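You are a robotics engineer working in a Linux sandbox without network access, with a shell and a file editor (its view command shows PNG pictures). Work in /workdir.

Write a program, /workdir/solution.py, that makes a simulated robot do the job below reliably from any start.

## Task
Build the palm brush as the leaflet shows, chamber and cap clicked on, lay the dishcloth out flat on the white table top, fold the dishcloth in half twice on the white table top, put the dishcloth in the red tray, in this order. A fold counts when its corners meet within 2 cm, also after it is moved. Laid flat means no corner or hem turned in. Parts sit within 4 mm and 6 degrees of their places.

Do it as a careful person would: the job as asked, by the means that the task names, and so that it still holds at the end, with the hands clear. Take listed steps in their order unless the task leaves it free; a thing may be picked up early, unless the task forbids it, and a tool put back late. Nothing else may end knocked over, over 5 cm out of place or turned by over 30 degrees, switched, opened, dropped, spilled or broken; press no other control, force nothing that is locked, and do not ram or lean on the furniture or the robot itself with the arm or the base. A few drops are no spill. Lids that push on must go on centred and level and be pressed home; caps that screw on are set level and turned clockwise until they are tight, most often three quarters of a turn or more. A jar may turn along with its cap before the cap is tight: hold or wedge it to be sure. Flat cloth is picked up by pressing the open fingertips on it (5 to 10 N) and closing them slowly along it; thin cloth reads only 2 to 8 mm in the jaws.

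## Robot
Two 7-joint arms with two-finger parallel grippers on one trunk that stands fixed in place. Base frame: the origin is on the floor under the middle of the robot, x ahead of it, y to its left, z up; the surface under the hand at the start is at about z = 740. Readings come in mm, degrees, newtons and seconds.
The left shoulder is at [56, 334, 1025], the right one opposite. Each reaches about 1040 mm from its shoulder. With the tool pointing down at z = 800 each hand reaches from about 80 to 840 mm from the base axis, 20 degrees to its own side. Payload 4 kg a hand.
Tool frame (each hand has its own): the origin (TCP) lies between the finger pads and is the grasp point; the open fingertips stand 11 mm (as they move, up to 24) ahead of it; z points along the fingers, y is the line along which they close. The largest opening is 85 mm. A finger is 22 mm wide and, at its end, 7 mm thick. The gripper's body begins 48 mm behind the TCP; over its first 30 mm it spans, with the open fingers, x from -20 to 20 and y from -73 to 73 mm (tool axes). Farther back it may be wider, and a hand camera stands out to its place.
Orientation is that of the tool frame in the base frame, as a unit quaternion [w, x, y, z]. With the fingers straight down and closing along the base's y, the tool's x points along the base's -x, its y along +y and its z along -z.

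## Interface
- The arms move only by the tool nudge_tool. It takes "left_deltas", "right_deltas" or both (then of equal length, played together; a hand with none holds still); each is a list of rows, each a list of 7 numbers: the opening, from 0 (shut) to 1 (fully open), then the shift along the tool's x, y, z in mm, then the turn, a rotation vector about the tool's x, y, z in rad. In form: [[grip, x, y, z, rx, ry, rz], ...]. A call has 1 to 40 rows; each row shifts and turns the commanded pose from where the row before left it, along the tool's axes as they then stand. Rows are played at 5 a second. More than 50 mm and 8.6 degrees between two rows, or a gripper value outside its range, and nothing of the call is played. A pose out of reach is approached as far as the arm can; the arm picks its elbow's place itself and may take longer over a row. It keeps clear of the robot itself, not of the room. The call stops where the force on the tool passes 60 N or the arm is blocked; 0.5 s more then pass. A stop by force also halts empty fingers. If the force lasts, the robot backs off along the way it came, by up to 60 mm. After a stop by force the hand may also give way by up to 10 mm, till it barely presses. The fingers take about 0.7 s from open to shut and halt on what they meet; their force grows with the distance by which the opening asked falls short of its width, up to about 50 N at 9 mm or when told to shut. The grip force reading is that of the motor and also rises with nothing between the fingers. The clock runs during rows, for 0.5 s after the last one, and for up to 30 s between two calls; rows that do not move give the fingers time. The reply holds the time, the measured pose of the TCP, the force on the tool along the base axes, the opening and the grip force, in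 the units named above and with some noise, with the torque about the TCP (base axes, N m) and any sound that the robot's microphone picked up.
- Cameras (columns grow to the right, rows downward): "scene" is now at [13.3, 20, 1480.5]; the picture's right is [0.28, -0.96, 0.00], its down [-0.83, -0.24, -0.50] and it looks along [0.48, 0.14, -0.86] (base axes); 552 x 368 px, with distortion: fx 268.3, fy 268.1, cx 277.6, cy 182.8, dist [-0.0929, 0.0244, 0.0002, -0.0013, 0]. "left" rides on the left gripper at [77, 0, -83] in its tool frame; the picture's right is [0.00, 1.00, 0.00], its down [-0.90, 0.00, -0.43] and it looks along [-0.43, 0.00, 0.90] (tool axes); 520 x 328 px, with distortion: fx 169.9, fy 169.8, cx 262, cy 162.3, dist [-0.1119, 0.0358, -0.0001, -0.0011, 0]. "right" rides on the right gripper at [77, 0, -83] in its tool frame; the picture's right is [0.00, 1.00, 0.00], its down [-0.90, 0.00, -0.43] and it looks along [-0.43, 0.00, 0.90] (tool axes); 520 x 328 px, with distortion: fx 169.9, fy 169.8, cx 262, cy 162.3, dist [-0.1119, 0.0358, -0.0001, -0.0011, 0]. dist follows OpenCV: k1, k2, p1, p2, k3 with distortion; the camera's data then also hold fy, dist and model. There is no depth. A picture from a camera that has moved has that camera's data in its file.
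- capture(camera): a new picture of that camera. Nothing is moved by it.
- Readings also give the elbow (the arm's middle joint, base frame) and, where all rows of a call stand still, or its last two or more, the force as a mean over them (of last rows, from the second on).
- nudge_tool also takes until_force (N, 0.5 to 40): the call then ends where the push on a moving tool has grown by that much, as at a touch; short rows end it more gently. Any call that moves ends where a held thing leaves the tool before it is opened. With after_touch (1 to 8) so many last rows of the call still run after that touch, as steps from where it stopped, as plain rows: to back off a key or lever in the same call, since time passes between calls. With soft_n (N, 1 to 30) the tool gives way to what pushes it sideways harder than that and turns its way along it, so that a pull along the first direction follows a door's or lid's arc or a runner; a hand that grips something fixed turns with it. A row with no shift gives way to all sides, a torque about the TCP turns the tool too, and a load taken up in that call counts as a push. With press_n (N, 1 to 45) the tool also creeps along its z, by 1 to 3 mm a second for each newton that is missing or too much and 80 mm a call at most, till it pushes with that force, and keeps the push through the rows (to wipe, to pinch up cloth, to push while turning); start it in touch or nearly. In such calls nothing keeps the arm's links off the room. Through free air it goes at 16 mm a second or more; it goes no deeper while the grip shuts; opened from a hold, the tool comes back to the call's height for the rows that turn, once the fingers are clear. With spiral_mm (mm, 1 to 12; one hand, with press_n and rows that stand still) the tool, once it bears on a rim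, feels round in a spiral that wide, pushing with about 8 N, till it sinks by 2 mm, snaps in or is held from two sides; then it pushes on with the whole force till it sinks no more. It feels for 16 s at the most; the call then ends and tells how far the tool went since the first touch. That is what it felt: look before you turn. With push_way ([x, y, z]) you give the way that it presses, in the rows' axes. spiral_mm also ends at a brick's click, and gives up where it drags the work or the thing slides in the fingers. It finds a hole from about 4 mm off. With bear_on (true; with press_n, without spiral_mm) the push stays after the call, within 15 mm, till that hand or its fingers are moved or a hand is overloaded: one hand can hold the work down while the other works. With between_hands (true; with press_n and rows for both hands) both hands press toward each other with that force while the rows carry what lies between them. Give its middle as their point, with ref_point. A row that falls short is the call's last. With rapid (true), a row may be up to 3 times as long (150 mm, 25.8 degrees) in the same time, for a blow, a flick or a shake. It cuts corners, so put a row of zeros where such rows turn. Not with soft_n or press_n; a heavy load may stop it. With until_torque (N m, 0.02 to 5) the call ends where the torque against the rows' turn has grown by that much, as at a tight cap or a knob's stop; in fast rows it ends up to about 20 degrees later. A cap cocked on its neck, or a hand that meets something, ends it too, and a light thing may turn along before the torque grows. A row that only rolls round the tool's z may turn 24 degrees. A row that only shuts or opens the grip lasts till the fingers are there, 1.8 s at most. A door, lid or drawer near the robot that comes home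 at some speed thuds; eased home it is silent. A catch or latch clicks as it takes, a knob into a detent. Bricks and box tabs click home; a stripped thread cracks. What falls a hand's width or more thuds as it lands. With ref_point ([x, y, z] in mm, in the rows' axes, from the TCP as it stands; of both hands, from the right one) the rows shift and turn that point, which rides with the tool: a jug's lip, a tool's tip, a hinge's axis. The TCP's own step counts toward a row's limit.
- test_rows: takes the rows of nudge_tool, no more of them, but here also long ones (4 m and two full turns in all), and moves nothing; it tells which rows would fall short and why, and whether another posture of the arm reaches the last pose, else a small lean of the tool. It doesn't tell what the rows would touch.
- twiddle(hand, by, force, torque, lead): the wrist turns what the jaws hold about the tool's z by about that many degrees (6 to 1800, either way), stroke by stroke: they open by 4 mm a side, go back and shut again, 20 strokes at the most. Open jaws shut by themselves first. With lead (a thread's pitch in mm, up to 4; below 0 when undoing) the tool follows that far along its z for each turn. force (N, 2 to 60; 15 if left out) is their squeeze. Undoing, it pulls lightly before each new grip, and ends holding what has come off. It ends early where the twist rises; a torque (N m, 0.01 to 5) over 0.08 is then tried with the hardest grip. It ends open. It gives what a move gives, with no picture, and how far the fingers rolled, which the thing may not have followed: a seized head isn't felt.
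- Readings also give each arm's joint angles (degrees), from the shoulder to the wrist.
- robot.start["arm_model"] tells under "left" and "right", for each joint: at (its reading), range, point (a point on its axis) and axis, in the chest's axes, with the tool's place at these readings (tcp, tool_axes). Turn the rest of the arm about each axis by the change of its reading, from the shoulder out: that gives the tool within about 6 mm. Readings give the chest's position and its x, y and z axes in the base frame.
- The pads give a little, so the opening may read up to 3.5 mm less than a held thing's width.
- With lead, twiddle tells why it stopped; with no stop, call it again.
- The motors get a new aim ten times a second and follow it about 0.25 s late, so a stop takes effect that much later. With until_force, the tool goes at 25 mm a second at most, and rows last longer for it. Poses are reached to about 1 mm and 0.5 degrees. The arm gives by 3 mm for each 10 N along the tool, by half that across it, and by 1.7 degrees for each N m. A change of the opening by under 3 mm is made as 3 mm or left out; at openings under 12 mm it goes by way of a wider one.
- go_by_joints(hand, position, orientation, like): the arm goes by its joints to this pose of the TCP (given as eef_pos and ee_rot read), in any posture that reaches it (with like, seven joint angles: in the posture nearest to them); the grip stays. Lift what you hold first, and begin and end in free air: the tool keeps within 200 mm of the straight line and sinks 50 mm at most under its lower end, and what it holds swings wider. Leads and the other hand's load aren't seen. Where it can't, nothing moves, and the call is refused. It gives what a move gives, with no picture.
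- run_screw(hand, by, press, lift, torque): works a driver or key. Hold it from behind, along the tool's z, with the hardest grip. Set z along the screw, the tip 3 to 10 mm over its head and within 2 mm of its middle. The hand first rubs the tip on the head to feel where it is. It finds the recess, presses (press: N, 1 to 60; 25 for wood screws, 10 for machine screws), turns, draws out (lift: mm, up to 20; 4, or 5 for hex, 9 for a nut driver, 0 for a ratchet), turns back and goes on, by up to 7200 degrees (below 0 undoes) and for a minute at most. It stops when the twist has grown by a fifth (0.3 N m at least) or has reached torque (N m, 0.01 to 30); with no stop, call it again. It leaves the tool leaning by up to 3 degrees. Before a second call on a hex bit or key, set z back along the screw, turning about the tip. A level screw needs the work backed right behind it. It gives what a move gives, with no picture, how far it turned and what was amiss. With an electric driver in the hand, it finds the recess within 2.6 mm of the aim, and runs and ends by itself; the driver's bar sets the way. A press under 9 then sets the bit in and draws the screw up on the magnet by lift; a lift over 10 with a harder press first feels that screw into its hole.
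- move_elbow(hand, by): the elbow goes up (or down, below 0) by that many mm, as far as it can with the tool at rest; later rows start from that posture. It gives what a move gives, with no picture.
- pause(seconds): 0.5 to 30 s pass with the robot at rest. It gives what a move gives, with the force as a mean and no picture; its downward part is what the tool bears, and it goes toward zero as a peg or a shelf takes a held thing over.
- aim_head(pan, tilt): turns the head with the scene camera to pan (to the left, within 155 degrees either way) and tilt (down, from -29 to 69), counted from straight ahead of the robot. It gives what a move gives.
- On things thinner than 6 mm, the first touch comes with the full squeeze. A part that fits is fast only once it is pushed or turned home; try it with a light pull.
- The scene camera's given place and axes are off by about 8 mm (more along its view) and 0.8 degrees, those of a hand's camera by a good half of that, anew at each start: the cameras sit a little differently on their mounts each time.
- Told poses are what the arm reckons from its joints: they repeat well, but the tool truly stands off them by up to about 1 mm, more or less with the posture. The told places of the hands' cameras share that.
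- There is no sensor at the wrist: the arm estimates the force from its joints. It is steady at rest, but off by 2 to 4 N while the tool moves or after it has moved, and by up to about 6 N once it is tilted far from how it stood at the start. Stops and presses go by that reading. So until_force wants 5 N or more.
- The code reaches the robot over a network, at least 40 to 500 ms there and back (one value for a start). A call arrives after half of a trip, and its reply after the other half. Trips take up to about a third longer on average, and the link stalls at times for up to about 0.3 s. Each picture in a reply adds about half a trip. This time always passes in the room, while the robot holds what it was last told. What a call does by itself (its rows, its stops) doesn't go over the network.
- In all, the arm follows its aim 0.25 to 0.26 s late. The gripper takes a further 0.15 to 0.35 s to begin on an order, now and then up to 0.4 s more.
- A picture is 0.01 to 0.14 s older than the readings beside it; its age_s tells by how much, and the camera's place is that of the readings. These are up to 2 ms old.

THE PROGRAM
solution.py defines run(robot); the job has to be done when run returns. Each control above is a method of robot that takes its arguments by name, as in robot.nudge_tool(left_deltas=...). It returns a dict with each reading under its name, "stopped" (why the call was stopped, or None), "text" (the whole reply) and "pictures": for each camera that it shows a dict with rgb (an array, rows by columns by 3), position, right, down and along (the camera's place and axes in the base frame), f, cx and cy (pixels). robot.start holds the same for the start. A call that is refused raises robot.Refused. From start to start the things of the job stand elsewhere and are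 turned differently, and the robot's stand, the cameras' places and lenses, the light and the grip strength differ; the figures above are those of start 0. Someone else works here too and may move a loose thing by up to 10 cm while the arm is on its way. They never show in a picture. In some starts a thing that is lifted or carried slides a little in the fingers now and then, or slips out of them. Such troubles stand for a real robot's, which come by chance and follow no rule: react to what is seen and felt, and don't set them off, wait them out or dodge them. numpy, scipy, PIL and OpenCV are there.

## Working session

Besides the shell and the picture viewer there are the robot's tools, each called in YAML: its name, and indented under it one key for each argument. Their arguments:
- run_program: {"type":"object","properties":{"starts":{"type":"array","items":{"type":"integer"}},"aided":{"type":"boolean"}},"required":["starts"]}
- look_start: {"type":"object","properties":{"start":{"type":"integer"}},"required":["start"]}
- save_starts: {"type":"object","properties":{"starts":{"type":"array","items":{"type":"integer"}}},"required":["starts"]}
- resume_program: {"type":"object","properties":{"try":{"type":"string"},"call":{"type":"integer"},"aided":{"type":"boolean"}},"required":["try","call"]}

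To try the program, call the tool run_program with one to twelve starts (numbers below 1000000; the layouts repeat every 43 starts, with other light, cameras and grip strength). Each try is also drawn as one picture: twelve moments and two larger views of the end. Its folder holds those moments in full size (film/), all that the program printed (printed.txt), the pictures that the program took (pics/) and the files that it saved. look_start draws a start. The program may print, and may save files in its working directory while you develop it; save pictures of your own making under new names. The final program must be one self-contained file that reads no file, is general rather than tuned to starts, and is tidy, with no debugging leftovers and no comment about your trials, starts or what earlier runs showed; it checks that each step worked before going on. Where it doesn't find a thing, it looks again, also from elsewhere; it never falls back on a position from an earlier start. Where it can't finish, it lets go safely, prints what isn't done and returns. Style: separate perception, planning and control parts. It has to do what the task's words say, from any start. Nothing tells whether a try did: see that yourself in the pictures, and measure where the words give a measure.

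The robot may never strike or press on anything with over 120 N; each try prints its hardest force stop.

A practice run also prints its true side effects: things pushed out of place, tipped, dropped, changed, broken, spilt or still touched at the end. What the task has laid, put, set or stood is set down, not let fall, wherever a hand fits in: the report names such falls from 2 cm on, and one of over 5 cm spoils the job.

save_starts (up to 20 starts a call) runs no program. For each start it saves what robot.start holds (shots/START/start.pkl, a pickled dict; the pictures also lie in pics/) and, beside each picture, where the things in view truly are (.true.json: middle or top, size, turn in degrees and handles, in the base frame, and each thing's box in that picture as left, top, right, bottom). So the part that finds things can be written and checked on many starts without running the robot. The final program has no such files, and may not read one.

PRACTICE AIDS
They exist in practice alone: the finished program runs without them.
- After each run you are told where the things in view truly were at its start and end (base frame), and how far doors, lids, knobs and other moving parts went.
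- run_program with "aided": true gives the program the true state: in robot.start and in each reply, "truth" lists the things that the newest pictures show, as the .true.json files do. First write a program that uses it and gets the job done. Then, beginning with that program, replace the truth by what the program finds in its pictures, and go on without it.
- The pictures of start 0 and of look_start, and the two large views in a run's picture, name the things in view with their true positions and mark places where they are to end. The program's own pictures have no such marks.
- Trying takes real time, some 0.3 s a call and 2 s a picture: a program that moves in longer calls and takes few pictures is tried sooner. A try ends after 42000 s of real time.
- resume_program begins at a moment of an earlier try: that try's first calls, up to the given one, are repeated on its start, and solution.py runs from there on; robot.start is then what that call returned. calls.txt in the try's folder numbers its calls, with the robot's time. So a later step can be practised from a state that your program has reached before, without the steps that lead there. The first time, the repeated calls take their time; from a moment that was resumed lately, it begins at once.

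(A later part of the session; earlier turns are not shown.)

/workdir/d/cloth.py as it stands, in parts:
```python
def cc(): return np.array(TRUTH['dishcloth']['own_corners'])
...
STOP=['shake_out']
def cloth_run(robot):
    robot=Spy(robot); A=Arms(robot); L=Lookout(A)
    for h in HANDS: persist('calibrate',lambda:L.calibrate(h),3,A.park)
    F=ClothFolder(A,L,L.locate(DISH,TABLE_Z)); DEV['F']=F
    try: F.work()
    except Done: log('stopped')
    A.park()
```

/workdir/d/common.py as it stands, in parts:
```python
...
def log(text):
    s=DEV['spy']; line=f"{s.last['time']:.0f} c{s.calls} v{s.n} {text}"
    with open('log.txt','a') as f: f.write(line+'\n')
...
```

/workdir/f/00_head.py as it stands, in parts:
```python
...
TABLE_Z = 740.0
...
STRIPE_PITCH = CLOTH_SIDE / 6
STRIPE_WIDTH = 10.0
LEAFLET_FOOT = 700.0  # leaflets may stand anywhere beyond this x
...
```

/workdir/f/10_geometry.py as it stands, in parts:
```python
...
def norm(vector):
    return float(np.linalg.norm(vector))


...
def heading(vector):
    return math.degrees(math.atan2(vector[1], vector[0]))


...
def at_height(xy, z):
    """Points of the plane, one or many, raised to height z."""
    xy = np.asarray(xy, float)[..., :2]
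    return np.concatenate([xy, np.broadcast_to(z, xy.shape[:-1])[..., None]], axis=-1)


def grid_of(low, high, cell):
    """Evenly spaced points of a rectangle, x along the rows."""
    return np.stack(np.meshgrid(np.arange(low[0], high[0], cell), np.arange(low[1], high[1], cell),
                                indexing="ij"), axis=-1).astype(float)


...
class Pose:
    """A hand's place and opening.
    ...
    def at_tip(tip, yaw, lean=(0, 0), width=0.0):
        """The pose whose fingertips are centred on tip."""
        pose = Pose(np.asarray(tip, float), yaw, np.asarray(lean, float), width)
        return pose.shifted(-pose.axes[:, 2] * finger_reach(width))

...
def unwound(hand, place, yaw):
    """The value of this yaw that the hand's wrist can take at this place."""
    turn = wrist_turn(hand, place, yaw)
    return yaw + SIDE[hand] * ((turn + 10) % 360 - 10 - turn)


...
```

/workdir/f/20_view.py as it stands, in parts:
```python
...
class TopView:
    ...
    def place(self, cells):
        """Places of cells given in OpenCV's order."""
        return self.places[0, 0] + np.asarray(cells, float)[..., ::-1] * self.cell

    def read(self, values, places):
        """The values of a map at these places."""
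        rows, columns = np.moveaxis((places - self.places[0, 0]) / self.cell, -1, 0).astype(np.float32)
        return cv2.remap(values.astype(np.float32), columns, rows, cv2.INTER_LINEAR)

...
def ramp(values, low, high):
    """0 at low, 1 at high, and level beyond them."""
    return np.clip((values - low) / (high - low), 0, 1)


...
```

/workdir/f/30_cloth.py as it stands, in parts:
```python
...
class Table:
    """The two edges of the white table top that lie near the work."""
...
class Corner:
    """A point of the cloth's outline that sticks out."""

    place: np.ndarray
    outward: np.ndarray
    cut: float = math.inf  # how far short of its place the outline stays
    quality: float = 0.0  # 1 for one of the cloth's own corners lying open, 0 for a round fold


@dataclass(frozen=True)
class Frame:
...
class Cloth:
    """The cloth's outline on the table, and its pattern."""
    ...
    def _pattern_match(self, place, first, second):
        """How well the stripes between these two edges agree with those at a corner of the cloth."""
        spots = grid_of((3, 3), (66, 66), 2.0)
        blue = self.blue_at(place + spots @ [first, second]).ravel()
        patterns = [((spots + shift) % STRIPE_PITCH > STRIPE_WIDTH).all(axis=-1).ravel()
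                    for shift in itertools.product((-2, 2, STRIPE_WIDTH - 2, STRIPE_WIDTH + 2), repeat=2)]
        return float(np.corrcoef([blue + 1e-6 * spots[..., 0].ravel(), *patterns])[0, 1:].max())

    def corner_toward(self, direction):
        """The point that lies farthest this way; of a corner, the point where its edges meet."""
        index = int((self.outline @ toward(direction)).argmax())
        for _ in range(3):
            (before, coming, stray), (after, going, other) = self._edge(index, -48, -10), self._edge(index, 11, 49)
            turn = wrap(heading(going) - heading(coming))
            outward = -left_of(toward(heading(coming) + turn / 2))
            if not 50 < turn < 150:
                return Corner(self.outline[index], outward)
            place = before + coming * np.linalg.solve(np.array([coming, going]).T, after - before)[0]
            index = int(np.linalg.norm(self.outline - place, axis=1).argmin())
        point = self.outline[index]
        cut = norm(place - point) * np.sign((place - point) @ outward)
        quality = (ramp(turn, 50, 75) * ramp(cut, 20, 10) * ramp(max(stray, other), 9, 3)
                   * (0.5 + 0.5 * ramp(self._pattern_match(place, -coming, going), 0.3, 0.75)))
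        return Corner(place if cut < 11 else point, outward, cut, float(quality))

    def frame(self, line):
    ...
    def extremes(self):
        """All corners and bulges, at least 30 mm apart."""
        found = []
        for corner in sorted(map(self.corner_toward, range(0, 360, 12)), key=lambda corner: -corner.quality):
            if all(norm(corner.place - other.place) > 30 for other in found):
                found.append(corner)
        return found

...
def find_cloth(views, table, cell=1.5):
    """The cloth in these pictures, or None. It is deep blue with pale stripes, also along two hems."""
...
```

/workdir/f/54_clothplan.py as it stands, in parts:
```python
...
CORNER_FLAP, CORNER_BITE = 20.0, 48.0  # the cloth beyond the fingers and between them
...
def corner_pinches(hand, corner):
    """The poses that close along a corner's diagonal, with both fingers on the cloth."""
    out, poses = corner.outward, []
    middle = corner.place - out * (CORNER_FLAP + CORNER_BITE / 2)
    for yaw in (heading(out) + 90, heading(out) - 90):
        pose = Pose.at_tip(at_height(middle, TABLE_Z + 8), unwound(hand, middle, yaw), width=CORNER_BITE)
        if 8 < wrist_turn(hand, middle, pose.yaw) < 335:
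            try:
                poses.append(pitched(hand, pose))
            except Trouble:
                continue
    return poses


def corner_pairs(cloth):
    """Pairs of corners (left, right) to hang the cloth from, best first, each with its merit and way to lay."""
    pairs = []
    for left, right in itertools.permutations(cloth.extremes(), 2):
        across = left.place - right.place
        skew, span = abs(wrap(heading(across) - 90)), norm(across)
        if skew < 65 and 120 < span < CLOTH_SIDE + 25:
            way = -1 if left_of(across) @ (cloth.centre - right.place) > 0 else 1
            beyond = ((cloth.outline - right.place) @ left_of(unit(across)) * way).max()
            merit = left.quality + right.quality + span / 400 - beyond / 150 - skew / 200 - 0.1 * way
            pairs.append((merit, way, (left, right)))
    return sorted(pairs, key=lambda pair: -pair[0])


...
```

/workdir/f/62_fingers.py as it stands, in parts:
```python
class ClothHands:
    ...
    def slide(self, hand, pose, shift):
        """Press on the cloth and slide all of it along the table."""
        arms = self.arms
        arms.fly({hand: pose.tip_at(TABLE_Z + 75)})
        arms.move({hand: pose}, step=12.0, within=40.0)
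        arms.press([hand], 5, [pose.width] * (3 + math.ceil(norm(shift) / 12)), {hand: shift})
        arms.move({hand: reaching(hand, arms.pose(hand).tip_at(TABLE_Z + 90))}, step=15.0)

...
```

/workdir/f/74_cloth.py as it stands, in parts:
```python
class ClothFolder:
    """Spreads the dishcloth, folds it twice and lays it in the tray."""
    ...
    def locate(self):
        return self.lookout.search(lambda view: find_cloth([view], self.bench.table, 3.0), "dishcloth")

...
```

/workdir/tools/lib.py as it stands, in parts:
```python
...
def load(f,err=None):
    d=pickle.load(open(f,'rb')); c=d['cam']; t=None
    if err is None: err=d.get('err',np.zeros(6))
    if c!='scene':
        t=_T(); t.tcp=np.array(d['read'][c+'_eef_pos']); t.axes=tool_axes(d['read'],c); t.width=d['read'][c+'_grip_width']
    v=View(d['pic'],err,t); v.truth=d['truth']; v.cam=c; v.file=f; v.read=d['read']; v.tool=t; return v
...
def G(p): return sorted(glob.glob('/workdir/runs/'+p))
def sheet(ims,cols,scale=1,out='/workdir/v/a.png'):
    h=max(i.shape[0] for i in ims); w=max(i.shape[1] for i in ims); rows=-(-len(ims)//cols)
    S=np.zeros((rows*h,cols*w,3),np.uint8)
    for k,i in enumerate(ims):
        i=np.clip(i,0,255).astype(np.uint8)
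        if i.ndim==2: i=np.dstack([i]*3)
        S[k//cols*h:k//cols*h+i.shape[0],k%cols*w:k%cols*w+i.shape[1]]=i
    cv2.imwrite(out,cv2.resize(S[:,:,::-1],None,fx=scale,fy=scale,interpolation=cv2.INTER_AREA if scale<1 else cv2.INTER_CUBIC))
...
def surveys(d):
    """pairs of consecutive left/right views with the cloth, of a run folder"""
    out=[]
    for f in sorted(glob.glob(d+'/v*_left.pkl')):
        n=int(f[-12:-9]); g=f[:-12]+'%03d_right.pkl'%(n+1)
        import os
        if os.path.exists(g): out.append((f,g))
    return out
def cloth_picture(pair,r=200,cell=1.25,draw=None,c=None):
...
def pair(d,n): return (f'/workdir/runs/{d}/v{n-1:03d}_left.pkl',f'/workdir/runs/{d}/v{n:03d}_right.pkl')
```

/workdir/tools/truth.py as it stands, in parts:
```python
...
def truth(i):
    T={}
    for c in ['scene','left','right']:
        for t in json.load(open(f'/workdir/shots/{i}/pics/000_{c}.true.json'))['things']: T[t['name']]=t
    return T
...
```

View /workdir/v/a.png

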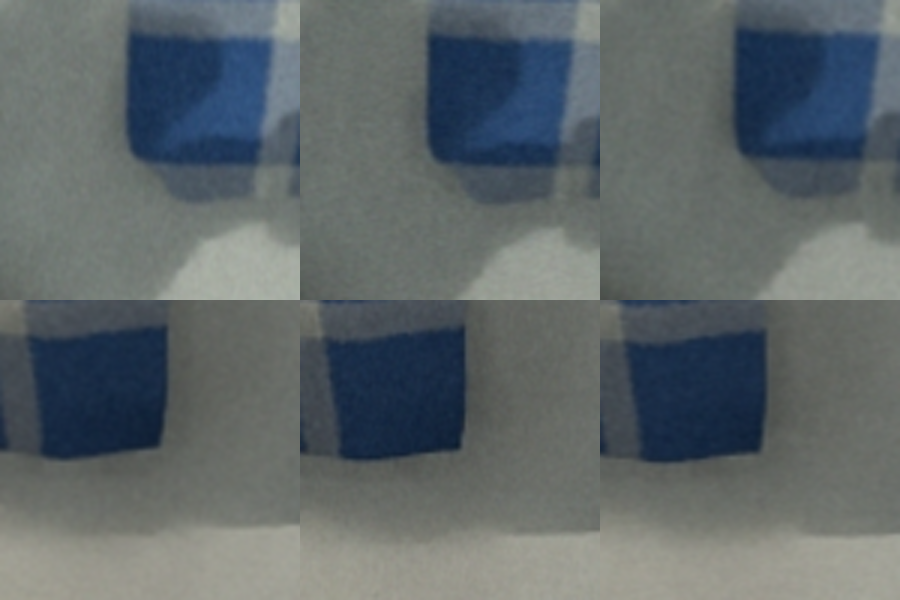

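```bash
cd /workdir
cat > tools/kinds.py <<'E'
exec(open('/workdir/tools/lib.py').read())
def kind(self,place,first,second):
    spots = grid_of((3, 3), (66, 66), 2.0)
    blue = self.blue_at(place + spots @ [first, second]).ravel()
    sh=list(itertools.product(range(-6,18,2), repeat=2))
    patterns = [((spots + shift) % STRIPE_PITCH > STRIPE_WIDTH).all(axis=-1).ravel() for shift in sh]
    c=np.corrcoef([blue + 1e-6 * spots[..., 0].ravel(), *patterns])[0, 1:]
    self.last=(sh[c.argmax()],c.max()); REC[tuple(place.round(1))]=self.last
    return float(c.max())
Cloth._pattern_match=kind
rows=[]
for d in G('06[3-7]*')+G('058*'):
    for pr in surveys(d):
        vs=[load(f) for f in pr]; t=vs[1].truth.get('dishcloth')
        if t is None or min(v.tool.tcp[2] for v in vs)<870: continue
        REC={}
        c=find_cloth(vs,Table(215,-640))
        if c is None or not c.whole: continue
        oc=np.array(t['own_corners'])
        for k in c.extremes():
            if k.quality<0.3: continue
            dd=np.linalg.norm(oc[:,:2]-k.place,axis=1); i=dd.argmin()
            key=min(REC,key=lambda p:norm(np.array(p)-k.place))
            rows.append((i if dd[i]<14 else -1,REC[key][0],REC[key][1],k.quality,dd[i],d[-11:],pr[1][-13:-10]))
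pickle.dump(rows,open('/tmp/kinds.pkl','wb'))
import collections
for i in(0,1,2,3,-1):
    R=[r for r in rows if r[0]==i]
    print(i,len(R),collections.Counter(r[1] for r in R).most_common(40))
    print('   score',np.percentile([r[2] for r in R],[5,25,50,75,95]))
E
time python tools/kinds.py
```

```text
Traceback (most recent call last):
  File "/workdir/tools/kinds.py", line 13, in <module>
    for pr in surveys(d):
              ~~~~~~~^^^
  File "<string>", line 26, in surveys
ValueError: invalid literal for int() with base 10: 'ray'

real	0m26.310s
user	0m49.867s
sys	0m1.615s
```

```bash
cd /workdir && sed -i "s/for d in G('06\[3-7\]\*')+G('058\*'):/for d in G('06[3-7]*'):/" tools/kinds.py && time python tools/kinds.py
```

```text
0 26 [((0, 0), 8), ((0, 2), 5), ((2, 0), 4), ((16, 4), 2), ((16, -2), 1), ((-6, 10), 1), ((4, -2), 1), ((16, 2), 1), ((-2, 12), 1), ((8, 4), 1), ((2, 2), 1)]
   score [0.38 0.71 0.84 0.86 0.88]
1 22 [((12, 0), 7), ((12, 2), 4), ((14, 0), 3), ((14, 2), 2), ((10, -2), 1), ((12, 4), 1), ((14, 4), 1), ((16, 2), 1), ((16, 16), 1), ((-6, 12), 1)]
   score [0.37 0.8  0.87 0.89 0.9 ]
2 58 [((14, 16), 15), ((14, 12), 11), ((14, 14), 10), ((12, 12), 6), ((12, 14), 5), ((16, 14), 2), ((10, 16), 2), ((16, 12), 2), ((16, 8), 1), ((16, 16), 1), ((16, 10), 1), ((12, 16), 1), ((-2, 12), 1)]
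   score [0.45 0.48 0.78 0.87 0.91]
3 89 [((-2, -6), 25), ((2, 12), 16), ((0, 12), 12), ((2, 14), 10), ((-4, -2), 9), ((-2, 10), 4), ((2, 16), 3), ((-4, 0), 2), ((-2, 14), 1), ((0, -4), 1), ((2, -2), 1), ((4, 14), 1), ((16, 6), 1), ((0, 14), 1), ((6, 16), 1), ((4, 16), 1)]
   score [0.53 0.56 0.71 0.84 0.87]
-1 151 [((-2, 16), 23), ((0, -2), 18), ((16, -4), 14), ((10, 0), 9), ((14, 16), 9), ((16, 16), 8), ((-6, -2), 7), ((4, 0), 6), ((14, -4), 5), ((16, 8), 4), ((16, -2), 4), ((8, 0), 3), ((12, 0), 2), ((6, 4), 2), ((6, 2), 2), ((14, 2), 2), ((6, 0), 2), ((2, -2), 2), ((14, -2), 2), ((-2, 14), 2), ((4, -2), 2), ((-2, -6), 1), ((-2, -4), 1), ((2, 8), 1), ((8, 16), 1), ((8, 10), 1), ((10, 14), 1), ((2, 16), 1), ((16, -6), 1), ((-4, -4), 1), ((4, 14), 1), ((-6, -6), 1), ((-2, -2), 1), ((0, -4), 1), ((12, -6), 1), ((14, 10), 1), ((16, 10), 1), ((2, 10), 1), ((2, 0), 1), ((10, -2), 1)]
   score [0.12 0.18 0.29 0.4  0.74]
real	0m25.256s
user	0m48.346s
sys	0m1.417s
```

```bash
cd /workdir && sed -i 's/^STRIPE_WIDTH = 10.0/STRIPE_WIDTH = STRIPE_PITCH \/ 4/' f/00_head.py && python tools/kinds.py >/dev/null; python - <<'E'
import pickle,collections,numpy as np
rows=pickle.load(open('/tmp/kinds.pkl','rb'))
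seen=set()
for i,sh,sc,q,dd,d,n in rows:
    ear=(sh[0]>6)!=(sh[1]>6)
    if (i>=0 and ear!=(i%2==1)) or (i<0 and sc>.6):
        k=(i,sh,d)
        if k not in seen: seen.add(k); print(i,sh,'%.2f q%.2f d%.0f'%(sc,q,dd),d,n)
E
```

```text
-1 (14, 2) 0.71 q0.96 d67 063_start16 015
-1 (0, -4) 0.90 q1.00 d25 063_start16 019
-1 (-2, -4) 0.80 q1.00 d33 063_start16 021
3 (2, -4) 0.54 q0.77 d2 063_start29 015
3 (2, 0) 0.54 q0.70 d3 063_start29 017
-1 (8, 4) 0.78 q1.00 d61 063_start29 019
-1 (14, 4) 0.73 q0.94 d72 064_start16 015
0 (16, -2) 0.26 q0.45 d10 064_start16 019
3 (16, 8) 0.12 q0.37 d3 064_start29 015
3 (-2, -4) 0.62 q0.76 d4 064_start31 015
1 (16, 8) 0.10 q0.48 d14 064_start31 017
-1 (16, 8) 0.63 q0.86 d66 064_start36 015
-1 (-4, -2) 0.67 q0.91 d50 064_start36 019
-1 (16, 10) 0.63 q0.87 d25 064_start36 019
-1 (8, 2) 0.63 q0.61 d42 /064_start8 015
0 (16, 4) 0.41 q0.59 d6 /064_start8 019
3 (-2, -4) 0.55 q0.63 d4 066_start29 015
3 (-2, -6) 0.54 q0.65 d3 066_start29 017
3 (-2, -2) 0.61 q0.37 d3 066_start31 015
3 (-2, 0) 0.61 q0.34 d3 066_start31 017
-1 (6, 4) 0.65 q0.49 d68 066_start36 015
-1 (4, 12) 0.65 q0.67 d15 066_start36 021
0 (0, 12) 0.86 q1.00 d4 066_start36 027
-1 (2, 2) 0.92 q1.00 d142 066_start36 027
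-1 (12, 2) 0.90 q1.00 d145 066_start36 027
-1 (10, -2) 0.91 q1.00 d197 066_start36 031
-1 (14, 14) 0.82 q1.00 d136 066_start36 031
2 (0, 12) 0.92 q1.00 d12 066_start36 031
-1 (-6, -2) 0.77 q0.94 d140 066_start36 031
-1 (12, 0) 0.88 q1.00 d196 066_start36 035
-1 (10, 2) 0.67 q0.90 d67 067_start16 015
3 (-2, -6) 0.61 q0.42 d3 067_start31 015
-1 (-6, 16) 0.75 q1.00 d36 067_start31 017
0 (16, 6) 0.65 q0.89 d11 067_start31 019
0 (16, 4) 0.59 q0.83 d10 067_start31 021
-1 (16, 8) 0.65 q0.89 d64 067_start36 015
-1 (8, 12) 0.64 q0.88 d61 067_start36 017
-1 (14, 4) 0.67 q0.57 d59 067_start36 019
0 (8, 4) 0.72 q0.85 d7 067_start36 021
-1 (-6, 0) 0.75 q1.00 d29 067_start40 019
```

```bash
cd /workdir && python - <<'E'
exec(open('/workdir/tools/lib.py').read())
L=[('063_start29',15),('064_start31',15),('066_start31',17),('063_start16',19),('067_start40',19),('067_start31',17)]
sheet([cloth_picture(pair(d,n),190,190/165,outline_draw) for d,n in L],3)
E
```

```text
(no output)
```

View /workdir/v/a.png

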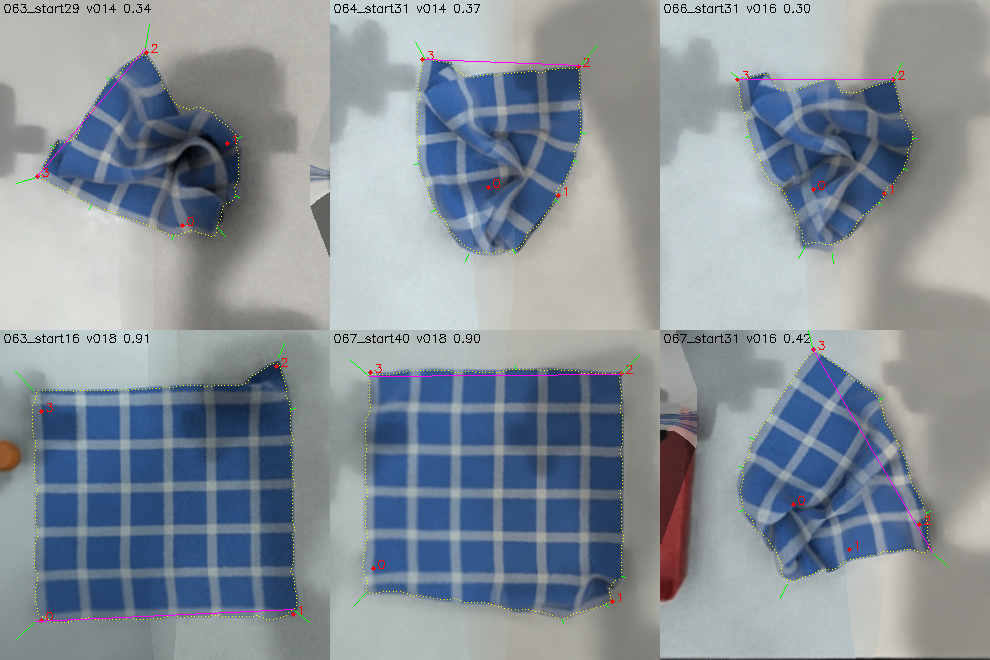

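```bash
cd /workdir && python - <<'E'
import re
def sub(f,a,b,n=1):
    s=open(f).read(); assert a in s,(f,a); open(f,'w').write(s.replace(a,b,n))
f='f/30_cloth.py'
sub(f,"""    quality: float = 0.0  # 1 for one of the cloth's own corners lying open, 0 for a round fold
""","""    quality: float = 0.0  # 1 for one of the cloth's own corners lying open, 0 for a round fold
    match: float = 0.0  # how well its stripes agree with those of a corner
    mixed: bool = False  # whether a pale hem meets a blue one here
""")
sub(f,'''        """How well the stripes between these two edges agree with those at a corner of the cloth."""
        spots = grid_of((3, 3), (66, 66), 2.0)
        blue = self.blue_at(place + spots @ [first, second]).ravel()
        patterns = [((spots + shift) % STRIPE_PITCH > STRIPE_WIDTH).all(axis=-1).ravel()
                    for shift in itertools.product((-2, 2, STRIPE_WIDTH - 2, STRIPE_WIDTH + 2), repeat=2)]
        return float(np.corrcoef([blue + 1e-6 * spots[..., 0].ravel(), *patterns])[0, 1:].max())
''','''        """How well the stripes between two edges agree with a corner's, and whether just one hem is pale."""
        spots = grid_of((3, 3), (66, 66), 2.0)
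        blue = self.blue_at(place + spots @ [first, second]).ravel()
        shifts = list(itertools.product((-1, 2, STRIPE_WIDTH - 1, STRIPE_WIDTH + 2), repeat=2))
        patterns = [((spots + shift) % STRIPE_PITCH > STRIPE_WIDTH).all(axis=-1).ravel() for shift in shifts]
        matches = np.corrcoef([blue + 1e-6 * spots[..., 0].ravel(), *patterns])[0, 1:]
        return float(matches.max()), bool(np.ptp(shifts[matches.argmax()]) > STRIPE_WIDTH / 2)
''')
sub(f,'''        quality = (ramp(turn, 50, 75) * ramp(cut, 20, 10) * ramp(max(stray, other), 9, 3)
                   * (0.5 + 0.5 * ramp(self._pattern_match(place, -coming, going), 0.3, 0.75)))
        return Corner(place if cut < 11 else point, outward, cut, float(quality))
''','''        match, mixed = self._pattern_match(place, -coming, going)
        quality = ramp(turn, 50, 75) * ramp(cut, 20, 10) * ramp(max(stray, other), 9, 3) * (1 + ramp(match, 0.3, 0.8)) / 2
        return Corner(place if cut < 11 else point, outward, cut, float(quality), match, mixed)
''')
f='f/54_clothplan.py'
sub(f,'''    """The poses that close along a corner's diagonal, with both fingers on the cloth."""
    out, poses = corner.outward, []
    middle = corner.place - out * (CORNER_FLAP + CORNER_BITE / 2)
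    for yaw in (heading(out) + 90, heading(out) - 90):
        pose = Pose.at_tip(at_height(middle, TABLE_Z + 8), unwound(hand, middle, yaw), width=CORNER_BITE)
''','''    """The poses that close along a corner's diagonal.

    The cloth creases readily across the corners where a pale hem meets a blue one, so both fingers
    go on it there and leave the tip free. At the stiffer corners the outer finger stays on the table.
    """
    out, poses = corner.outward, []
    flap, roll = (CORNER_FLAP, 0.0) if corner.mixed else (-12.0, 2.2)
    middle = corner.place - out * (flap + CORNER_BITE / 2)
    for yaw in (heading(out) + 90, heading(out) - 90):
        pose = Pose.at_tip(at_height(middle, TABLE_Z + 8), unwound(hand, middle, yaw), out * roll, CORNER_BITE)
''')
sub(f,'''            pairs.append((merit, way, (left, right)))
''','''            mixed = left.mixed if left.match > right.match else not right.mixed
            sure = max(left.match, right.match) > 0.5
            pairs.append((merit, way, (replace(left, mixed=sure and mixed), replace(right, mixed=sure and not mixed))))
''')
E
cat > d/t2.py <<'E'
STOP+=['fold_once']; DEV['max']=4
_cp=corner_pinches
_ph=plan_hanging
def plan_hanging(corners,*a):
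    r=_ph(corners,*a)
    if r:
        c=cc()[:,:2]; log('   take '+' '.join(f"c{np.linalg.norm(c-k.place,axis=1).argmin()} d{np.linalg.norm(c-k.place,axis=1).min():.0f} q{k.quality:.1f} {'deep' if k.mixed else 'shal'}" for k in corners)+f' way {a[0]}')
    return r
def run(robot):
    _w=ClothFolder.work
    def w(s): s.slide(s.locate()); _w(s)
    ClothFolder.work=w
    cloth_run(robot)
E
./mk cloth t2
```

```text
(no output)
```

run_program:
  starts: [16,31,29,8,25,40]
  aided: true

```text
start 16: the program ran to its end; ended at 122 s after 52 calls; force stops 0; side effects: none; picture: runs/069_start16/film.png
truly, at the start (base frame, mm): drip dish middle [572.0, 68.0, 756.0], turned -90.0 degrees; drain grid middle [645.0, 156.0, 748.0], turned 85.0 degrees; bristle head middle [679.0, 0.0, 758.0], turned 30.0 degrees; soap chamber middle [669.0, 234.0, 759.0], turned 22.0 degrees; push cap middle [504.0, -42.0, 750.0], turned -47.0 degrees; dishcloth middle [583.0, -246.0, 760.0], its own corners [[555.0, -193.0, 741.0], [529.0, -290.0, 741.0], [643.0, -319.0, 741.0], [662.0, -128.0, 741.0]], 34% lying open; white table top top [610.0, 200.0, 740.0], turned 90.0 degrees; set tray top [364.0, 125.0, 744.0], turned -86.0 degrees; sandal soap middle [455.0, 365.0, 749.0], turned -81.0 degrees; rose soap middle [370.0, 365.0, 749.0], turned -95.0 degrees; red tray middle [364.0, 125.0, 754.0], turned -86.0 degrees; sampler box right back ear middle [511.0, 464.0, 741.0], turned to 0.0 degrees (shut 90.0, open 0.0); sampler box right side middle [422.0, 464.0, 741.0], turned to -0.0 degrees (shut 90.0, open 0.0); sampler box right lid wing middle [598.0, 475.0, 741.0], turned to 0.0 degrees (shut 90.0, open 0.0); sampler box right front ear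 middle [332.0, 464.0, 741.0], turned to -0.0 degrees (shut 90.0, open 0.0); brush leaflet middle [871.0, 61.0, 873.0], turned -88.0 degrees
truly, at the end (base frame, mm): drip dish middle [572.0, 68.0, 756.0], turned -90.0 degrees; drain grid middle [645.0, 156.0, 748.0], turned 85.0 degrees; bristle head middle [679.0, 0.0, 758.0], turned 30.0 degrees; soap chamber middle [669.0, 234.0, 759.0], turned 22.0 degrees; push cap middle [504.0, -42.0, 750.0], turned -46.0 degrees; dishcloth middle [500.0, -188.0, 742.0], its own corners [[364.0, -29.0, 741.0], [346.0, -323.0, 741.0], [636.0, -341.0, 741.0], [653.0, -49.0, 743.0]], 98% lying open; white table top top [610.0, 200.0, 740.0], turned 90.0 degrees; set tray top [364.0, 125.0, 744.0], turned -86.0 degrees; sampler box middle [422.0, 570.0, 741.0], turned -90.0 degrees; sampler box front wall middle [333.0, 570.0, 741.0], turned to -0.0 degrees (shut 90.0, open 0.0); sampler box left side middle [422.0, 676.0, 741.0], turned to -0.0 degrees (shut 90.0, open 0.0); sampler box wall top middle [305.0, 570.0, 741.0], turned to -0.0 degrees (shut 90.0, open 0.0); sampler box left front ear middle [332.0, 676.0, 741.0], turned to -0.0 degrees (shut 90.0, open 0.0); sampler box inner wall middle [278.0, 570.0, 741.0], turned to -0.0 degrees (shut 90.0, open 0.0); sampler box back wall middle [512.0, 570.0, 741.0], turned to -0.0 degrees (shut 90.0, open 0.0); sampler box right side middle [422.0, 464.0, 741.0], turned to -0.0 degrees (shut 90.0, open 0.0)
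truly, parts that move: sampler box right back ear turns from 90 (shut) to 0 (open) degrees: 0 at the start, 0 to 0 on the way, 0 at the end; sampler box right side turns from 90 (shut) to 0 (open) degrees: -0 at the start, -0 to -0 on the way, -0 at the end; sampler box right lid wing turns from 90 (shut) to 0 (open) degrees: 0 at the start, 0 to 0 on the way, 0 at the end; sampler box right front ear turns from 90 (shut) to 0 (open) degrees: -0 at the start, -0 to -0 on the way, -0 at the end; sampler box front wall turns from 90 (shut) to 0 (open) degrees: -0 at the start, -0 to -0 on the way, -0 at the end; sampler box left side turns from 90 (shut) to 0 (open) degrees: -0 at the start, -0 to -0 on the way, -0 at the end; sampler box wall top turns from 90 (shut) to 0 (open) degrees: -0 at the start, -0 to -0 on the way, -0 at the end; sampler box left front ear turns from 90 (shut) to 0 (open) degrees: -0 at the start, -0 to -0 on the way, -0 at the end

start 31: the program ran to its end; ended at 309 s after 110 calls; force stops 0; side effects: none; picture: runs/069_start31/film.png
truly, at the start (base frame, mm): drip dish middle [587.0, 86.0, 756.0], turned 0.0 degrees; drain grid middle [577.0, 191.0, 748.0], turned -119.0 degrees; bristle head middle [696.0, 87.0, 758.0], turned 53.0 degrees; soap chamber middle [610.0, -13.0, 759.0], turned -144.0 degrees; push cap middle [447.0, 219.0, 750.0], turned -142.0 degrees; dishcloth middle [566.0, -274.0, 759.0], its own corners [[537.0, -261.0, 741.0], [533.0, -343.0, 741.0], [664.0, -354.0, 741.0], [664.0, -174.0, 741.0]], 30% lying open; white table top top [610.0, 150.0, 740.0], turned 90.0 degrees; set tray top [406.0, 50.0, 744.0], turned -94.0 degrees; sandal soap middle [455.0, 315.0, 749.0], turned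 -81.0 degrees; rose soap middle [370.0, 315.0, 749.0], turned -95.0 degrees; sampler box right back ear middle [511.0, 414.0, 741.0], turned to 0.0 degrees (shut 90.0, open 0.0); sampler box right side middle [422.0, 414.0, 741.0], turned to -0.0 degrees (shut 90.0, open 0.0); sampler box right lid wing middle [598.0, 425.0, 741.0], turned to 0.0 degrees (shut 90.0, open 0.0); red tray middle [406.0, 50.0, 754.0], turned -94.0 degrees; sampler box right front ear middle [332.0, 414.0, 741.0], turned to -0.0 degrees (shut 90.0, open 0.0); sampler box back wall middle [511.0, 520.0, 741.0], turned to -0.0 degrees (shut 90.0, open 0.0)
truly, at the end (base frame, mm): drip dish middle [587.0, 86.0, 756.0], turned 0.0 degrees; drain grid middle [577.0, 191.0, 748.0], turned -119.0 degrees; bristle head middle [696.0, 87.0, 758.0], turned 53.0 degrees; soap chamber middle [610.0, -13.0, 759.0], turned -144.0 degrees; push cap middle [447.0, 219.0, 750.0], turned -142.0 degrees; dishcloth middle [477.0, -273.0, 742.0], its own corners [[333.0, -126.0, 746.0], [346.0, -406.0, 742.0], [618.0, -421.0, 741.0], [615.0, -145.0, 755.0]], 97% lying open; white table top top [610.0, 150.0, 740.0], turned 90.0 degrees; set tray top [406.0, 50.0, 744.0], turned -94.0 degrees; sampler box left side middle [422.0, 626.0, 741.0], turned to -0.0 degrees (shut 90.0, open 0.0); sampler box left front ear middle [332.0, 626.0, 741.0], turned to -0.0 degrees (shut 90.0, open 0.0); sampler box middle [422.0, 520.0, 741.0], turned -90.0 degrees; sampler box front wall middle [333.0, 520.0, 741.0], turned to -0.0 degrees (shut 90.0, open 0.0); neem soap middle [415.0, 725.0, 749.0], turned -88.0 degrees; sampler box wall top middle [305.0, 520.0, 741.0], turned to -0.0 degrees (shut 90.0, open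 0.0); lemon soap middle [330.0, 725.0, 749.0], turned -102.0 degrees; sampler box left back ear middle [511.0, 626.0, 741.0], turned to 0.0 degrees (shut 90.0, open 0.0)
truly, parts that move: sampler box right back ear turns from 90 (shut) to 0 (open) degrees: 0 at the start, 0 to 0 on the way, 0 at the end; sampler box right side turns from 90 (shut) to 0 (open) degrees: -0 at the start, -0 to -0 on the way, -0 at the end; sampler box right lid wing turns from 90 (shut) to 0 (open) degrees: 0 at the start, 0 to 0 on the way, 0 at the end; sampler box right front ear turns from 90 (shut) to 0 (open) degrees: -0 at the start, -0 to -0 on the way, -0 at the end; sampler box back wall turns from 90 (shut) to 0 (open) degrees: -0 at the start, -0 to -0 on the way, -0 at the end; sampler box left side turns from 90 (shut) to 0 (open) degrees: -0 at the start, -0 to -0 on the way, -0 at the end; sampler box left front ear turns from 90 (shut) to 0 (open) degrees: -0 at the start, -0 to -0 on the way, -0 at the end; sampler box front wall turns from 90 (shut) to 0 (open) degrees: -0 at the start, -0 to -0 on the way, -0 at the end

start 29: the program ran to its end; ended at 283 s after 106 calls; force stops 0; side effects: none; picture: runs/069_start29/film.png
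truly, at the start (base frame, mm): drip dish middle [519.0, 78.0, 756.0], turned -76.0 degrees; drain grid middle [657.0, 192.0, 748.0], turned 64.0 degrees; bristle head middle [525.0, 211.0, 758.0], turned -78.0 degrees; soap chamber middle [697.0, 296.0, 759.0], turned -105.0 degrees; push cap middle [663.0, 17.0, 750.0], turned 42.0 degrees; dishcloth middle [545.0, -290.0, 758.0], its own corners [[470.0, -266.0, 741.0], [529.0, -352.0, 741.0], [639.0, -289.0, 745.0], [550.0, -158.0, 741.0]], 29% lying open; white table top top [610.0, 150.0, 740.0], turned 90.0 degrees; set tray top [341.0, 113.0, 744.0], turned -96.0 degrees; sandal soap middle [455.0, 315.0, 749.0], turned -81.0 degrees; rose soap middle [370.0, 315.0, 749.0], turned -95.0 degrees; sampler box right side middle [422.0, 414.0, 741.0], turned to -0.0 degrees (shut 90.0, open 0.0); sampler box right back ear middle [511.0, 414.0, 741.0], turned to 0.0 degrees (shut 90.0, open 0.0); sampler box right front ear middle [332.0, 414.0, 741.0], turned to -0.0 degrees (shut 90.0, open 0.0); sampler box right lid wing middle [598.0, 425.0, 741.0], turned to 0.0 degrees (shut 90.0, open 0.0); red tray middle [341.0, 113.0, 754.0], turned -96.0 degrees; sampler box middle [422.0, 520.0, 741.0], turned -90.0 degrees
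truly, at the end (base frame, mm): drip dish middle [519.0, 78.0, 756.0], turned -76.0 degrees; drain grid middle [657.0, 192.0, 748.0], turned 64.0 degrees; bristle head middle [525.0, 211.0, 758.0], turned -78.0 degrees; soap chamber middle [697.0, 296.0, 759.0], turned -105.0 degrees; push cap middle [663.0, 17.0, 750.0], turned 42.0 degrees; dishcloth middle [491.0, -209.0, 743.0], its own corners [[361.0, -121.0, 741.0], [355.0, -355.0, 747.0], [640.0, -341.0, 759.0], [594.0, -96.0, 742.0]], 92% lying open; white table top top [610.0, 150.0, 740.0], turned 90.0 degrees; set tray top [341.0, 113.0, 744.0], turned -96.0 degrees; sampler box left side middle [422.0, 626.0, 741.0], turned to -0.0 degrees (shut 90.0, open 0.0); sampler box left front ear middle [332.0, 626.0, 741.0], turned to -0.0 degrees (shut 90.0, open 0.0); sampler box middle [422.0, 520.0, 741.0], turned -90.0 degrees; sampler box front wall middle [333.0, 520.0, 741.0], turned to -0.0 degrees (shut 90.0, open 0.0); neem soap middle [415.0, 725.0, 749.0], turned -88.0 degrees; sampler box wall top middle [305.0, 520.0, 741.0], turned to -0.0 degrees (shut 90.0, open 0.0); sampler box left back ear middle [511.0, 626.0, 741.0], turned to 0.0 degrees (shut 90.0, open 0.0); lemon soap middle [330.0, 725.0, 749.0], turned -102.0 degrees
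truly, parts that move: sampler box right side turns from 90 (shut) to 0 (open) degrees: -0 at the start, -0 to -0 on the way, -0 at the end; sampler box right back ear turns from 90 (shut) to 0 (open) degrees: 0 at the start, 0 to 0 on the way, 0 at the end; sampler box right front ear turns from 90 (shut) to 0 (open) degrees: -0 at the start, -0 to -0 on the way, -0 at the end; sampler box right lid wing turns from 90 (shut) to 0 (open) degrees: 0 at the start, 0 to 0 on the way, 0 at the end; sampler box left side turns from 90 (shut) to 0 (open) degrees: -0 at the start, -0 to -0 on the way, -0 at the end; sampler box left front ear turns from 90 (shut) to 0 (open) degrees: -0 at the start, -0 to -0 on the way, -0 at the end; sampler box front wall turns from 90 (shut) to 0 (open) degrees: -0 at the start, -0 to -0 on the way, -0 at the end; sampler box wall top turns from 90 (shut) to 0 (open) degrees: -0 at the start, -0 to -0 on the way, -0 at the end

start 8: the program ran to its end; ended at 261 s after 111 calls; force stops 0; side effects: none; picture: runs/069_start8/film.png
truly, at the start (base frame, mm): drip dish middle [572.0, 84.0, 756.0], turned 46.0 degrees; drain grid middle [724.0, 136.0, 748.0], turned 85.0 degrees; bristle head middle [627.0, -40.0, 758.0], turned -145.0 degrees; soap chamber middle [473.0, -97.0, 759.0], turned -10.0 degrees; push cap middle [602.0, 301.0, 750.0], turned -128.0 degrees; dishcloth middle [569.0, -280.0, 762.0], its own corners [[532.0, -222.0, 741.0], [527.0, -336.0, 746.0], [654.0, -329.0, 741.0], [658.0, -180.0, 754.0]], 25% lying open; white table top top [610.0, 150.0, 740.0], turned 90.0 degrees; set tray top [344.0, 89.0, 744.0], turned -94.0 degrees; sandal soap middle [455.0, 315.0, 749.0], turned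 -81.0 degrees; rose soap middle [370.0, 315.0, 749.0], turned -95.0 degrees; red tray middle [344.0, 89.0, 754.0], turned -94.0 degrees; sampler box right side middle [422.0, 414.0, 741.0], turned to -0.0 degrees (shut 90.0, open 0.0); sampler box right front ear middle [332.0, 414.0, 741.0], turned to -0.0 degrees (shut 90.0, open 0.0); sampler box right back ear middle [511.0, 414.0, 741.0], turned to 0.0 degrees (shut 90.0, open 0.0)
truly, at the end (base frame, mm): drip dish middle [572.0, 84.0, 756.0], turned 46.0 degrees; drain grid middle [724.0, 136.0, 748.0], turned 85.0 degrees; bristle head middle [627.0, -23.0, 758.0], turned -130.0 degrees; soap chamber middle [495.0, -95.0, 759.0], turned -9.0 degrees; push cap middle [602.0, 301.0, 750.0], turned -128.0 degrees; dishcloth middle [487.0, -239.0, 742.0], its own corners [[364.0, -77.0, 751.0], [331.0, -362.0, 746.0], [617.0, -397.0, 744.0], [640.0, -113.0, 742.0]], 93% lying open; white table top top [610.0, 150.0, 740.0], turned 90.0 degrees; set tray top [344.0, 89.0, 744.0], turned -94.0 degrees; sampler box left side middle [422.0, 626.0, 741.0], turned to -0.0 degrees (shut 90.0, open 0.0); sampler box left front ear middle [332.0, 626.0, 741.0], turned to -0.0 degrees (shut 90.0, open 0.0); sampler box middle [422.0, 520.0, 741.0], turned -90.0 degrees; sampler box front wall middle [333.0, 520.0, 741.0], turned to -0.0 degrees (shut 90.0, open 0.0); neem soap middle [415.0, 725.0, 749.0], turned -88.0 degrees; sampler box wall top middle [305.0, 520.0, 741.0], turned to -0.0 degrees (shut 90.0, open 0.0); lemon soap middle [330.0, 725.0, 749.0], turned -102.0 degrees; sampler box left back ear middle [511.0, 626.0, 741.0], turned to 0.0 degrees (shut 90.0, open 0.0)
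truly, parts that move: sampler box right side turns from 90 (shut) to 0 (open) degrees: -0 at the start, -0 to -0 on the way, -0 at the end; sampler box right front ear turns from 90 (shut) to 0 (open) degrees: -0 at the start, -0 to -0 on the way, -0 at the end; sampler box right back ear turns from 90 (shut) to 0 (open) degrees: 0 at the start, 0 to 0 on the way, 0 at the end; sampler box left side turns from 90 (shut) to 0 (open) degrees: -0 at the start, -0 to -0 on the way, -0 at the end; sampler box left front ear turns from 90 (shut) to 0 (open) degrees: -0 at the start, -0 to -0 on the way, -0 at the end; sampler box front wall turns from 90 (shut) to 0 (open) degrees: -0 at the start, -0 to -0 on the way, -0 at the end; sampler box wall top turns from 90 (shut) to 0 (open) degrees: -0 at the start, -0 to -0 on the way, -0 at the end; sampler box left back ear turns from 90 (shut) to 0 (open) degrees: 0 at the start, 0 to 0 on the way, 0 at the end

start 25: the program ran to its end; ended at 192 s after 89 calls; force stops 0; side effects: none; picture: runs/069_start25/film.png
truly, at the start (base frame, mm): drip dish middle [630.0, 40.0, 756.0], turned -74.0 degrees; drain grid middle [651.0, 238.0, 748.0], turned -43.0 degrees; bristle head middle [504.0, 68.0, 758.0], turned -110.0 degrees; soap chamber middle [547.0, 168.0, 759.0], turned -127.0 degrees; push cap middle [491.0, -38.0, 750.0], turned 128.0 degrees; dishcloth middle [565.0, -282.0, 761.0], its own corners [[509.0, -242.0, 741.0], [536.0, -343.0, 746.0], [641.0, -319.0, 741.0], [569.0, -166.0, 741.0]], 28% lying open; white table top top [610.0, 150.0, 740.0], turned 90.0 degrees; set tray top [336.0, 57.0, 744.0], turned -86.0 degrees; sandal soap middle [455.0, 315.0, 749.0], turned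 -81.0 degrees; rose soap middle [370.0, 315.0, 749.0], turned -95.0 degrees; sampler box right back ear middle [511.0, 414.0, 741.0], turned to 0.0 degrees (shut 90.0, open 0.0); sampler box right side middle [422.0, 414.0, 741.0], turned to -0.0 degrees (shut 90.0, open 0.0); red tray middle [336.0, 57.0, 754.0], turned -86.0 degrees; sampler box right lid wing middle [598.0, 425.0, 741.0], turned to 0.0 degrees (shut 90.0, open 0.0); sampler box right front ear middle [332.0, 414.0, 741.0], turned to -0.0 degrees (shut 90.0, open 0.0); sampler box back wall middle [511.0, 520.0, 741.0], turned to -0.0 degrees (shut 90.0, open 0.0)
truly, at the end (base frame, mm): drip dish middle [630.0, 40.0, 756.0], turned -74.0 degrees; drain grid middle [651.0, 238.0, 748.0], turned -43.0 degrees; bristle head middle [504.0, 68.0, 758.0], turned -110.0 degrees; soap chamber middle [547.0, 168.0, 759.0], turned -127.0 degrees; push cap middle [491.0, -38.0, 750.0], turned 128.0 degrees; dishcloth middle [504.0, -210.0, 742.0], its own corners [[377.0, -49.0, 742.0], [348.0, -337.0, 744.0], [630.0, -370.0, 748.0], [648.0, -96.0, 741.0]], 98% lying open; white table top top [610.0, 150.0, 740.0], turned 90.0 degrees; set tray top [336.0, 57.0, 744.0], turned -86.0 degrees; sampler box left side middle [422.0, 626.0, 741.0], turned to -0.0 degrees (shut 90.0, open 0.0); sampler box left front ear middle [332.0, 626.0, 741.0], turned to -0.0 degrees (shut 90.0, open 0.0); sampler box middle [422.0, 520.0, 741.0], turned -90.0 degrees; sampler box front wall middle [333.0, 520.0, 741.0], turned to -0.0 degrees (shut 90.0, open 0.0); neem soap middle [415.0, 725.0, 749.0], turned -88.0 degrees; sampler box wall top middle [305.0, 520.0, 741.0], turned to -0.0 degrees (shut 90.0, open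 0.0); sampler box left back ear middle [511.0, 626.0, 741.0], turned to 0.0 degrees (shut 90.0, open 0.0); lemon soap middle [330.0, 725.0, 749.0], turned -102.0 degrees
truly, parts that move: sampler box right back ear turns from 90 (shut) to 0 (open) degrees: 0 at the start, 0 to 0 on the way, 0 at the end; sampler box right side turns from 90 (shut) to 0 (open) degrees: -0 at the start, -0 to -0 on the way, -0 at the end; sampler box right lid wing turns from 90 (shut) to 0 (open) degrees: 0 at the start, 0 to 0 on the way, 0 at the end; sampler box right front ear turns from 90 (shut) to 0 (open) degrees: -0 at the start, -0 to -0 on the way, -0 at the end; sampler box back wall turns from 90 (shut) to 0 (open) degrees: -0 at the start, -0 to -0 on the way, -0 at the end; sampler box left side turns from 90 (shut) to 0 (open) degrees: -0 at the start, -0 to -0 on the way, -0 at the end; sampler box left front ear turns from 90 (shut) to 0 (open) degrees: -0 at the start, -0 to -0 on the way, -0 at the end; sampler box front wall turns from 90 (shut) to 0 (open) degrees: -0 at the start, -0 to -0 on the way, -0 at the end

start 40: the program ran to its end; ended at 122 s after 54 calls; force stops 0; side effects: none; picture: runs/069_start40/film.png
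truly, at the start (base frame, mm): drip dish middle [612.0, 316.0, 756.0], turned -161.0 degrees; drain grid middle [578.0, 12.0, 748.0], turned -63.0 degrees; bristle head middle [674.0, 144.0, 758.0], turned -109.0 degrees; soap chamber middle [594.0, 148.0, 759.0], turned -110.0 degrees; push cap middle [485.0, 209.0, 750.0], turned -12.0 degrees; dishcloth middle [545.0, -224.0, 758.0], its own corners [[465.0, -197.0, 742.0], [527.0, -297.0, 741.0], [671.0, -293.0, 744.0], [565.0, -74.0, 741.0]], 40% lying open; white table top top [610.0, 150.0, 740.0], turned 90.0 degrees; set tray top [363.0, 21.0, 744.0], turned -106.0 degrees; sandal soap middle [455.0, 315.0, 749.0], turned -81.0 degrees; rose soap middle [370.0, 315.0, 749.0], turned -95.0 degrees; sampler box right back ear middle [511.0, 414.0, 741.0], turned to 0.0 degrees (shut 90.0, open 0.0); sampler box right side middle [422.0, 414.0, 741.0], turned to -0.0 degrees (shut 90.0, open 0.0); sampler box right lid wing middle [598.0, 425.0, 741.0], turned to 0.0 degrees (shut 90.0, open 0.0); sampler box right front ear middle [332.0, 414.0, 741.0], turned to -0.0 degrees (shut 90.0, open 0.0); red tray middle [363.0, 21.0, 754.0], turned -106.0 degrees; sampler box back wall middle [512.0, 520.0, 741.0], turned to -0.0 degrees (shut 90.0, open 0.0)
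truly, at the end (base frame, mm): drip dish middle [612.0, 316.0, 756.0], turned -161.0 degrees; drain grid middle [578.0, 12.0, 748.0], turned -63.0 degrees; bristle head middle [674.0, 144.0, 758.0], turned -109.0 degrees; soap chamber middle [594.0, 148.0, 759.0], turned -110.0 degrees; push cap middle [485.0, 209.0, 750.0], turned -12.0 degrees; dishcloth middle [500.0, -322.0, 741.0], its own corners [[364.0, -164.0, 741.0], [345.0, -457.0, 741.0], [634.0, -480.0, 742.0], [656.0, -189.0, 743.0]], 99% lying open; white table top top [610.0, 150.0, 740.0], turned 90.0 degrees; set tray top [363.0, 21.0, 744.0], turned -106.0 degrees; sampler box left side middle [422.0, 626.0, 741.0], turned to -0.0 degrees (shut 90.0, open 0.0); sampler box left front ear middle [332.0, 626.0, 741.0], turned to -0.0 degrees (shut 90.0, open 0.0); sampler box middle [422.0, 520.0, 741.0], turned -90.0 degrees; sampler box front wall middle [333.0, 520.0, 741.0], turned to -0.0 degrees (shut 90.0, open 0.0); neem soap middle [415.0, 725.0, 749.0], turned -88.0 degrees; sampler box wall top middle [305.0, 520.0, 741.0], turned to -0.0 degrees (shut 90.0, open 0.0); lemon soap middle [330.0, 725.0, 749.0], turned -102.0 degrees; sampler box left back ear middle [511.0, 626.0, 741.0], turned to 0.0 degrees (shut 90.0, open 0.0)
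truly, parts that move: sampler box right back ear turns from 90 (shut) to 0 (open) degrees: 0 at the start, 0 to 0 on the way, 0 at the end; sampler box right side turns from 90 (shut) to 0 (open) degrees: -0 at the start, -0 to -0 on the way, -0 at the end; sampler box right lid wing turns from 90 (shut) to 0 (open) degrees: 0 at the start, 0 to 0 on the way, 0 at the end; sampler box right front ear turns from 90 (shut) to 0 (open) degrees: -0 at the start, -0 to -0 on the way, -0 at the end; sampler box back wall turns from 90 (shut) to 0 (open) degrees: -0 at the start, -0 to -0 on the way, -0 at the end; sampler box left side turns from 90 (shut) to 0 (open) degrees: -0 at the start, -0 to -0 on the way, -0 at the end; sampler box left front ear turns from 90 (shut) to 0 (open) degrees: -0 at the start, -0 to -0 on the way, -0 at the end; sampler box front wall turns from 90 (shut) to 0 (open) degrees: -0 at the start, -0 to -0 on the way, -0 at the end
```

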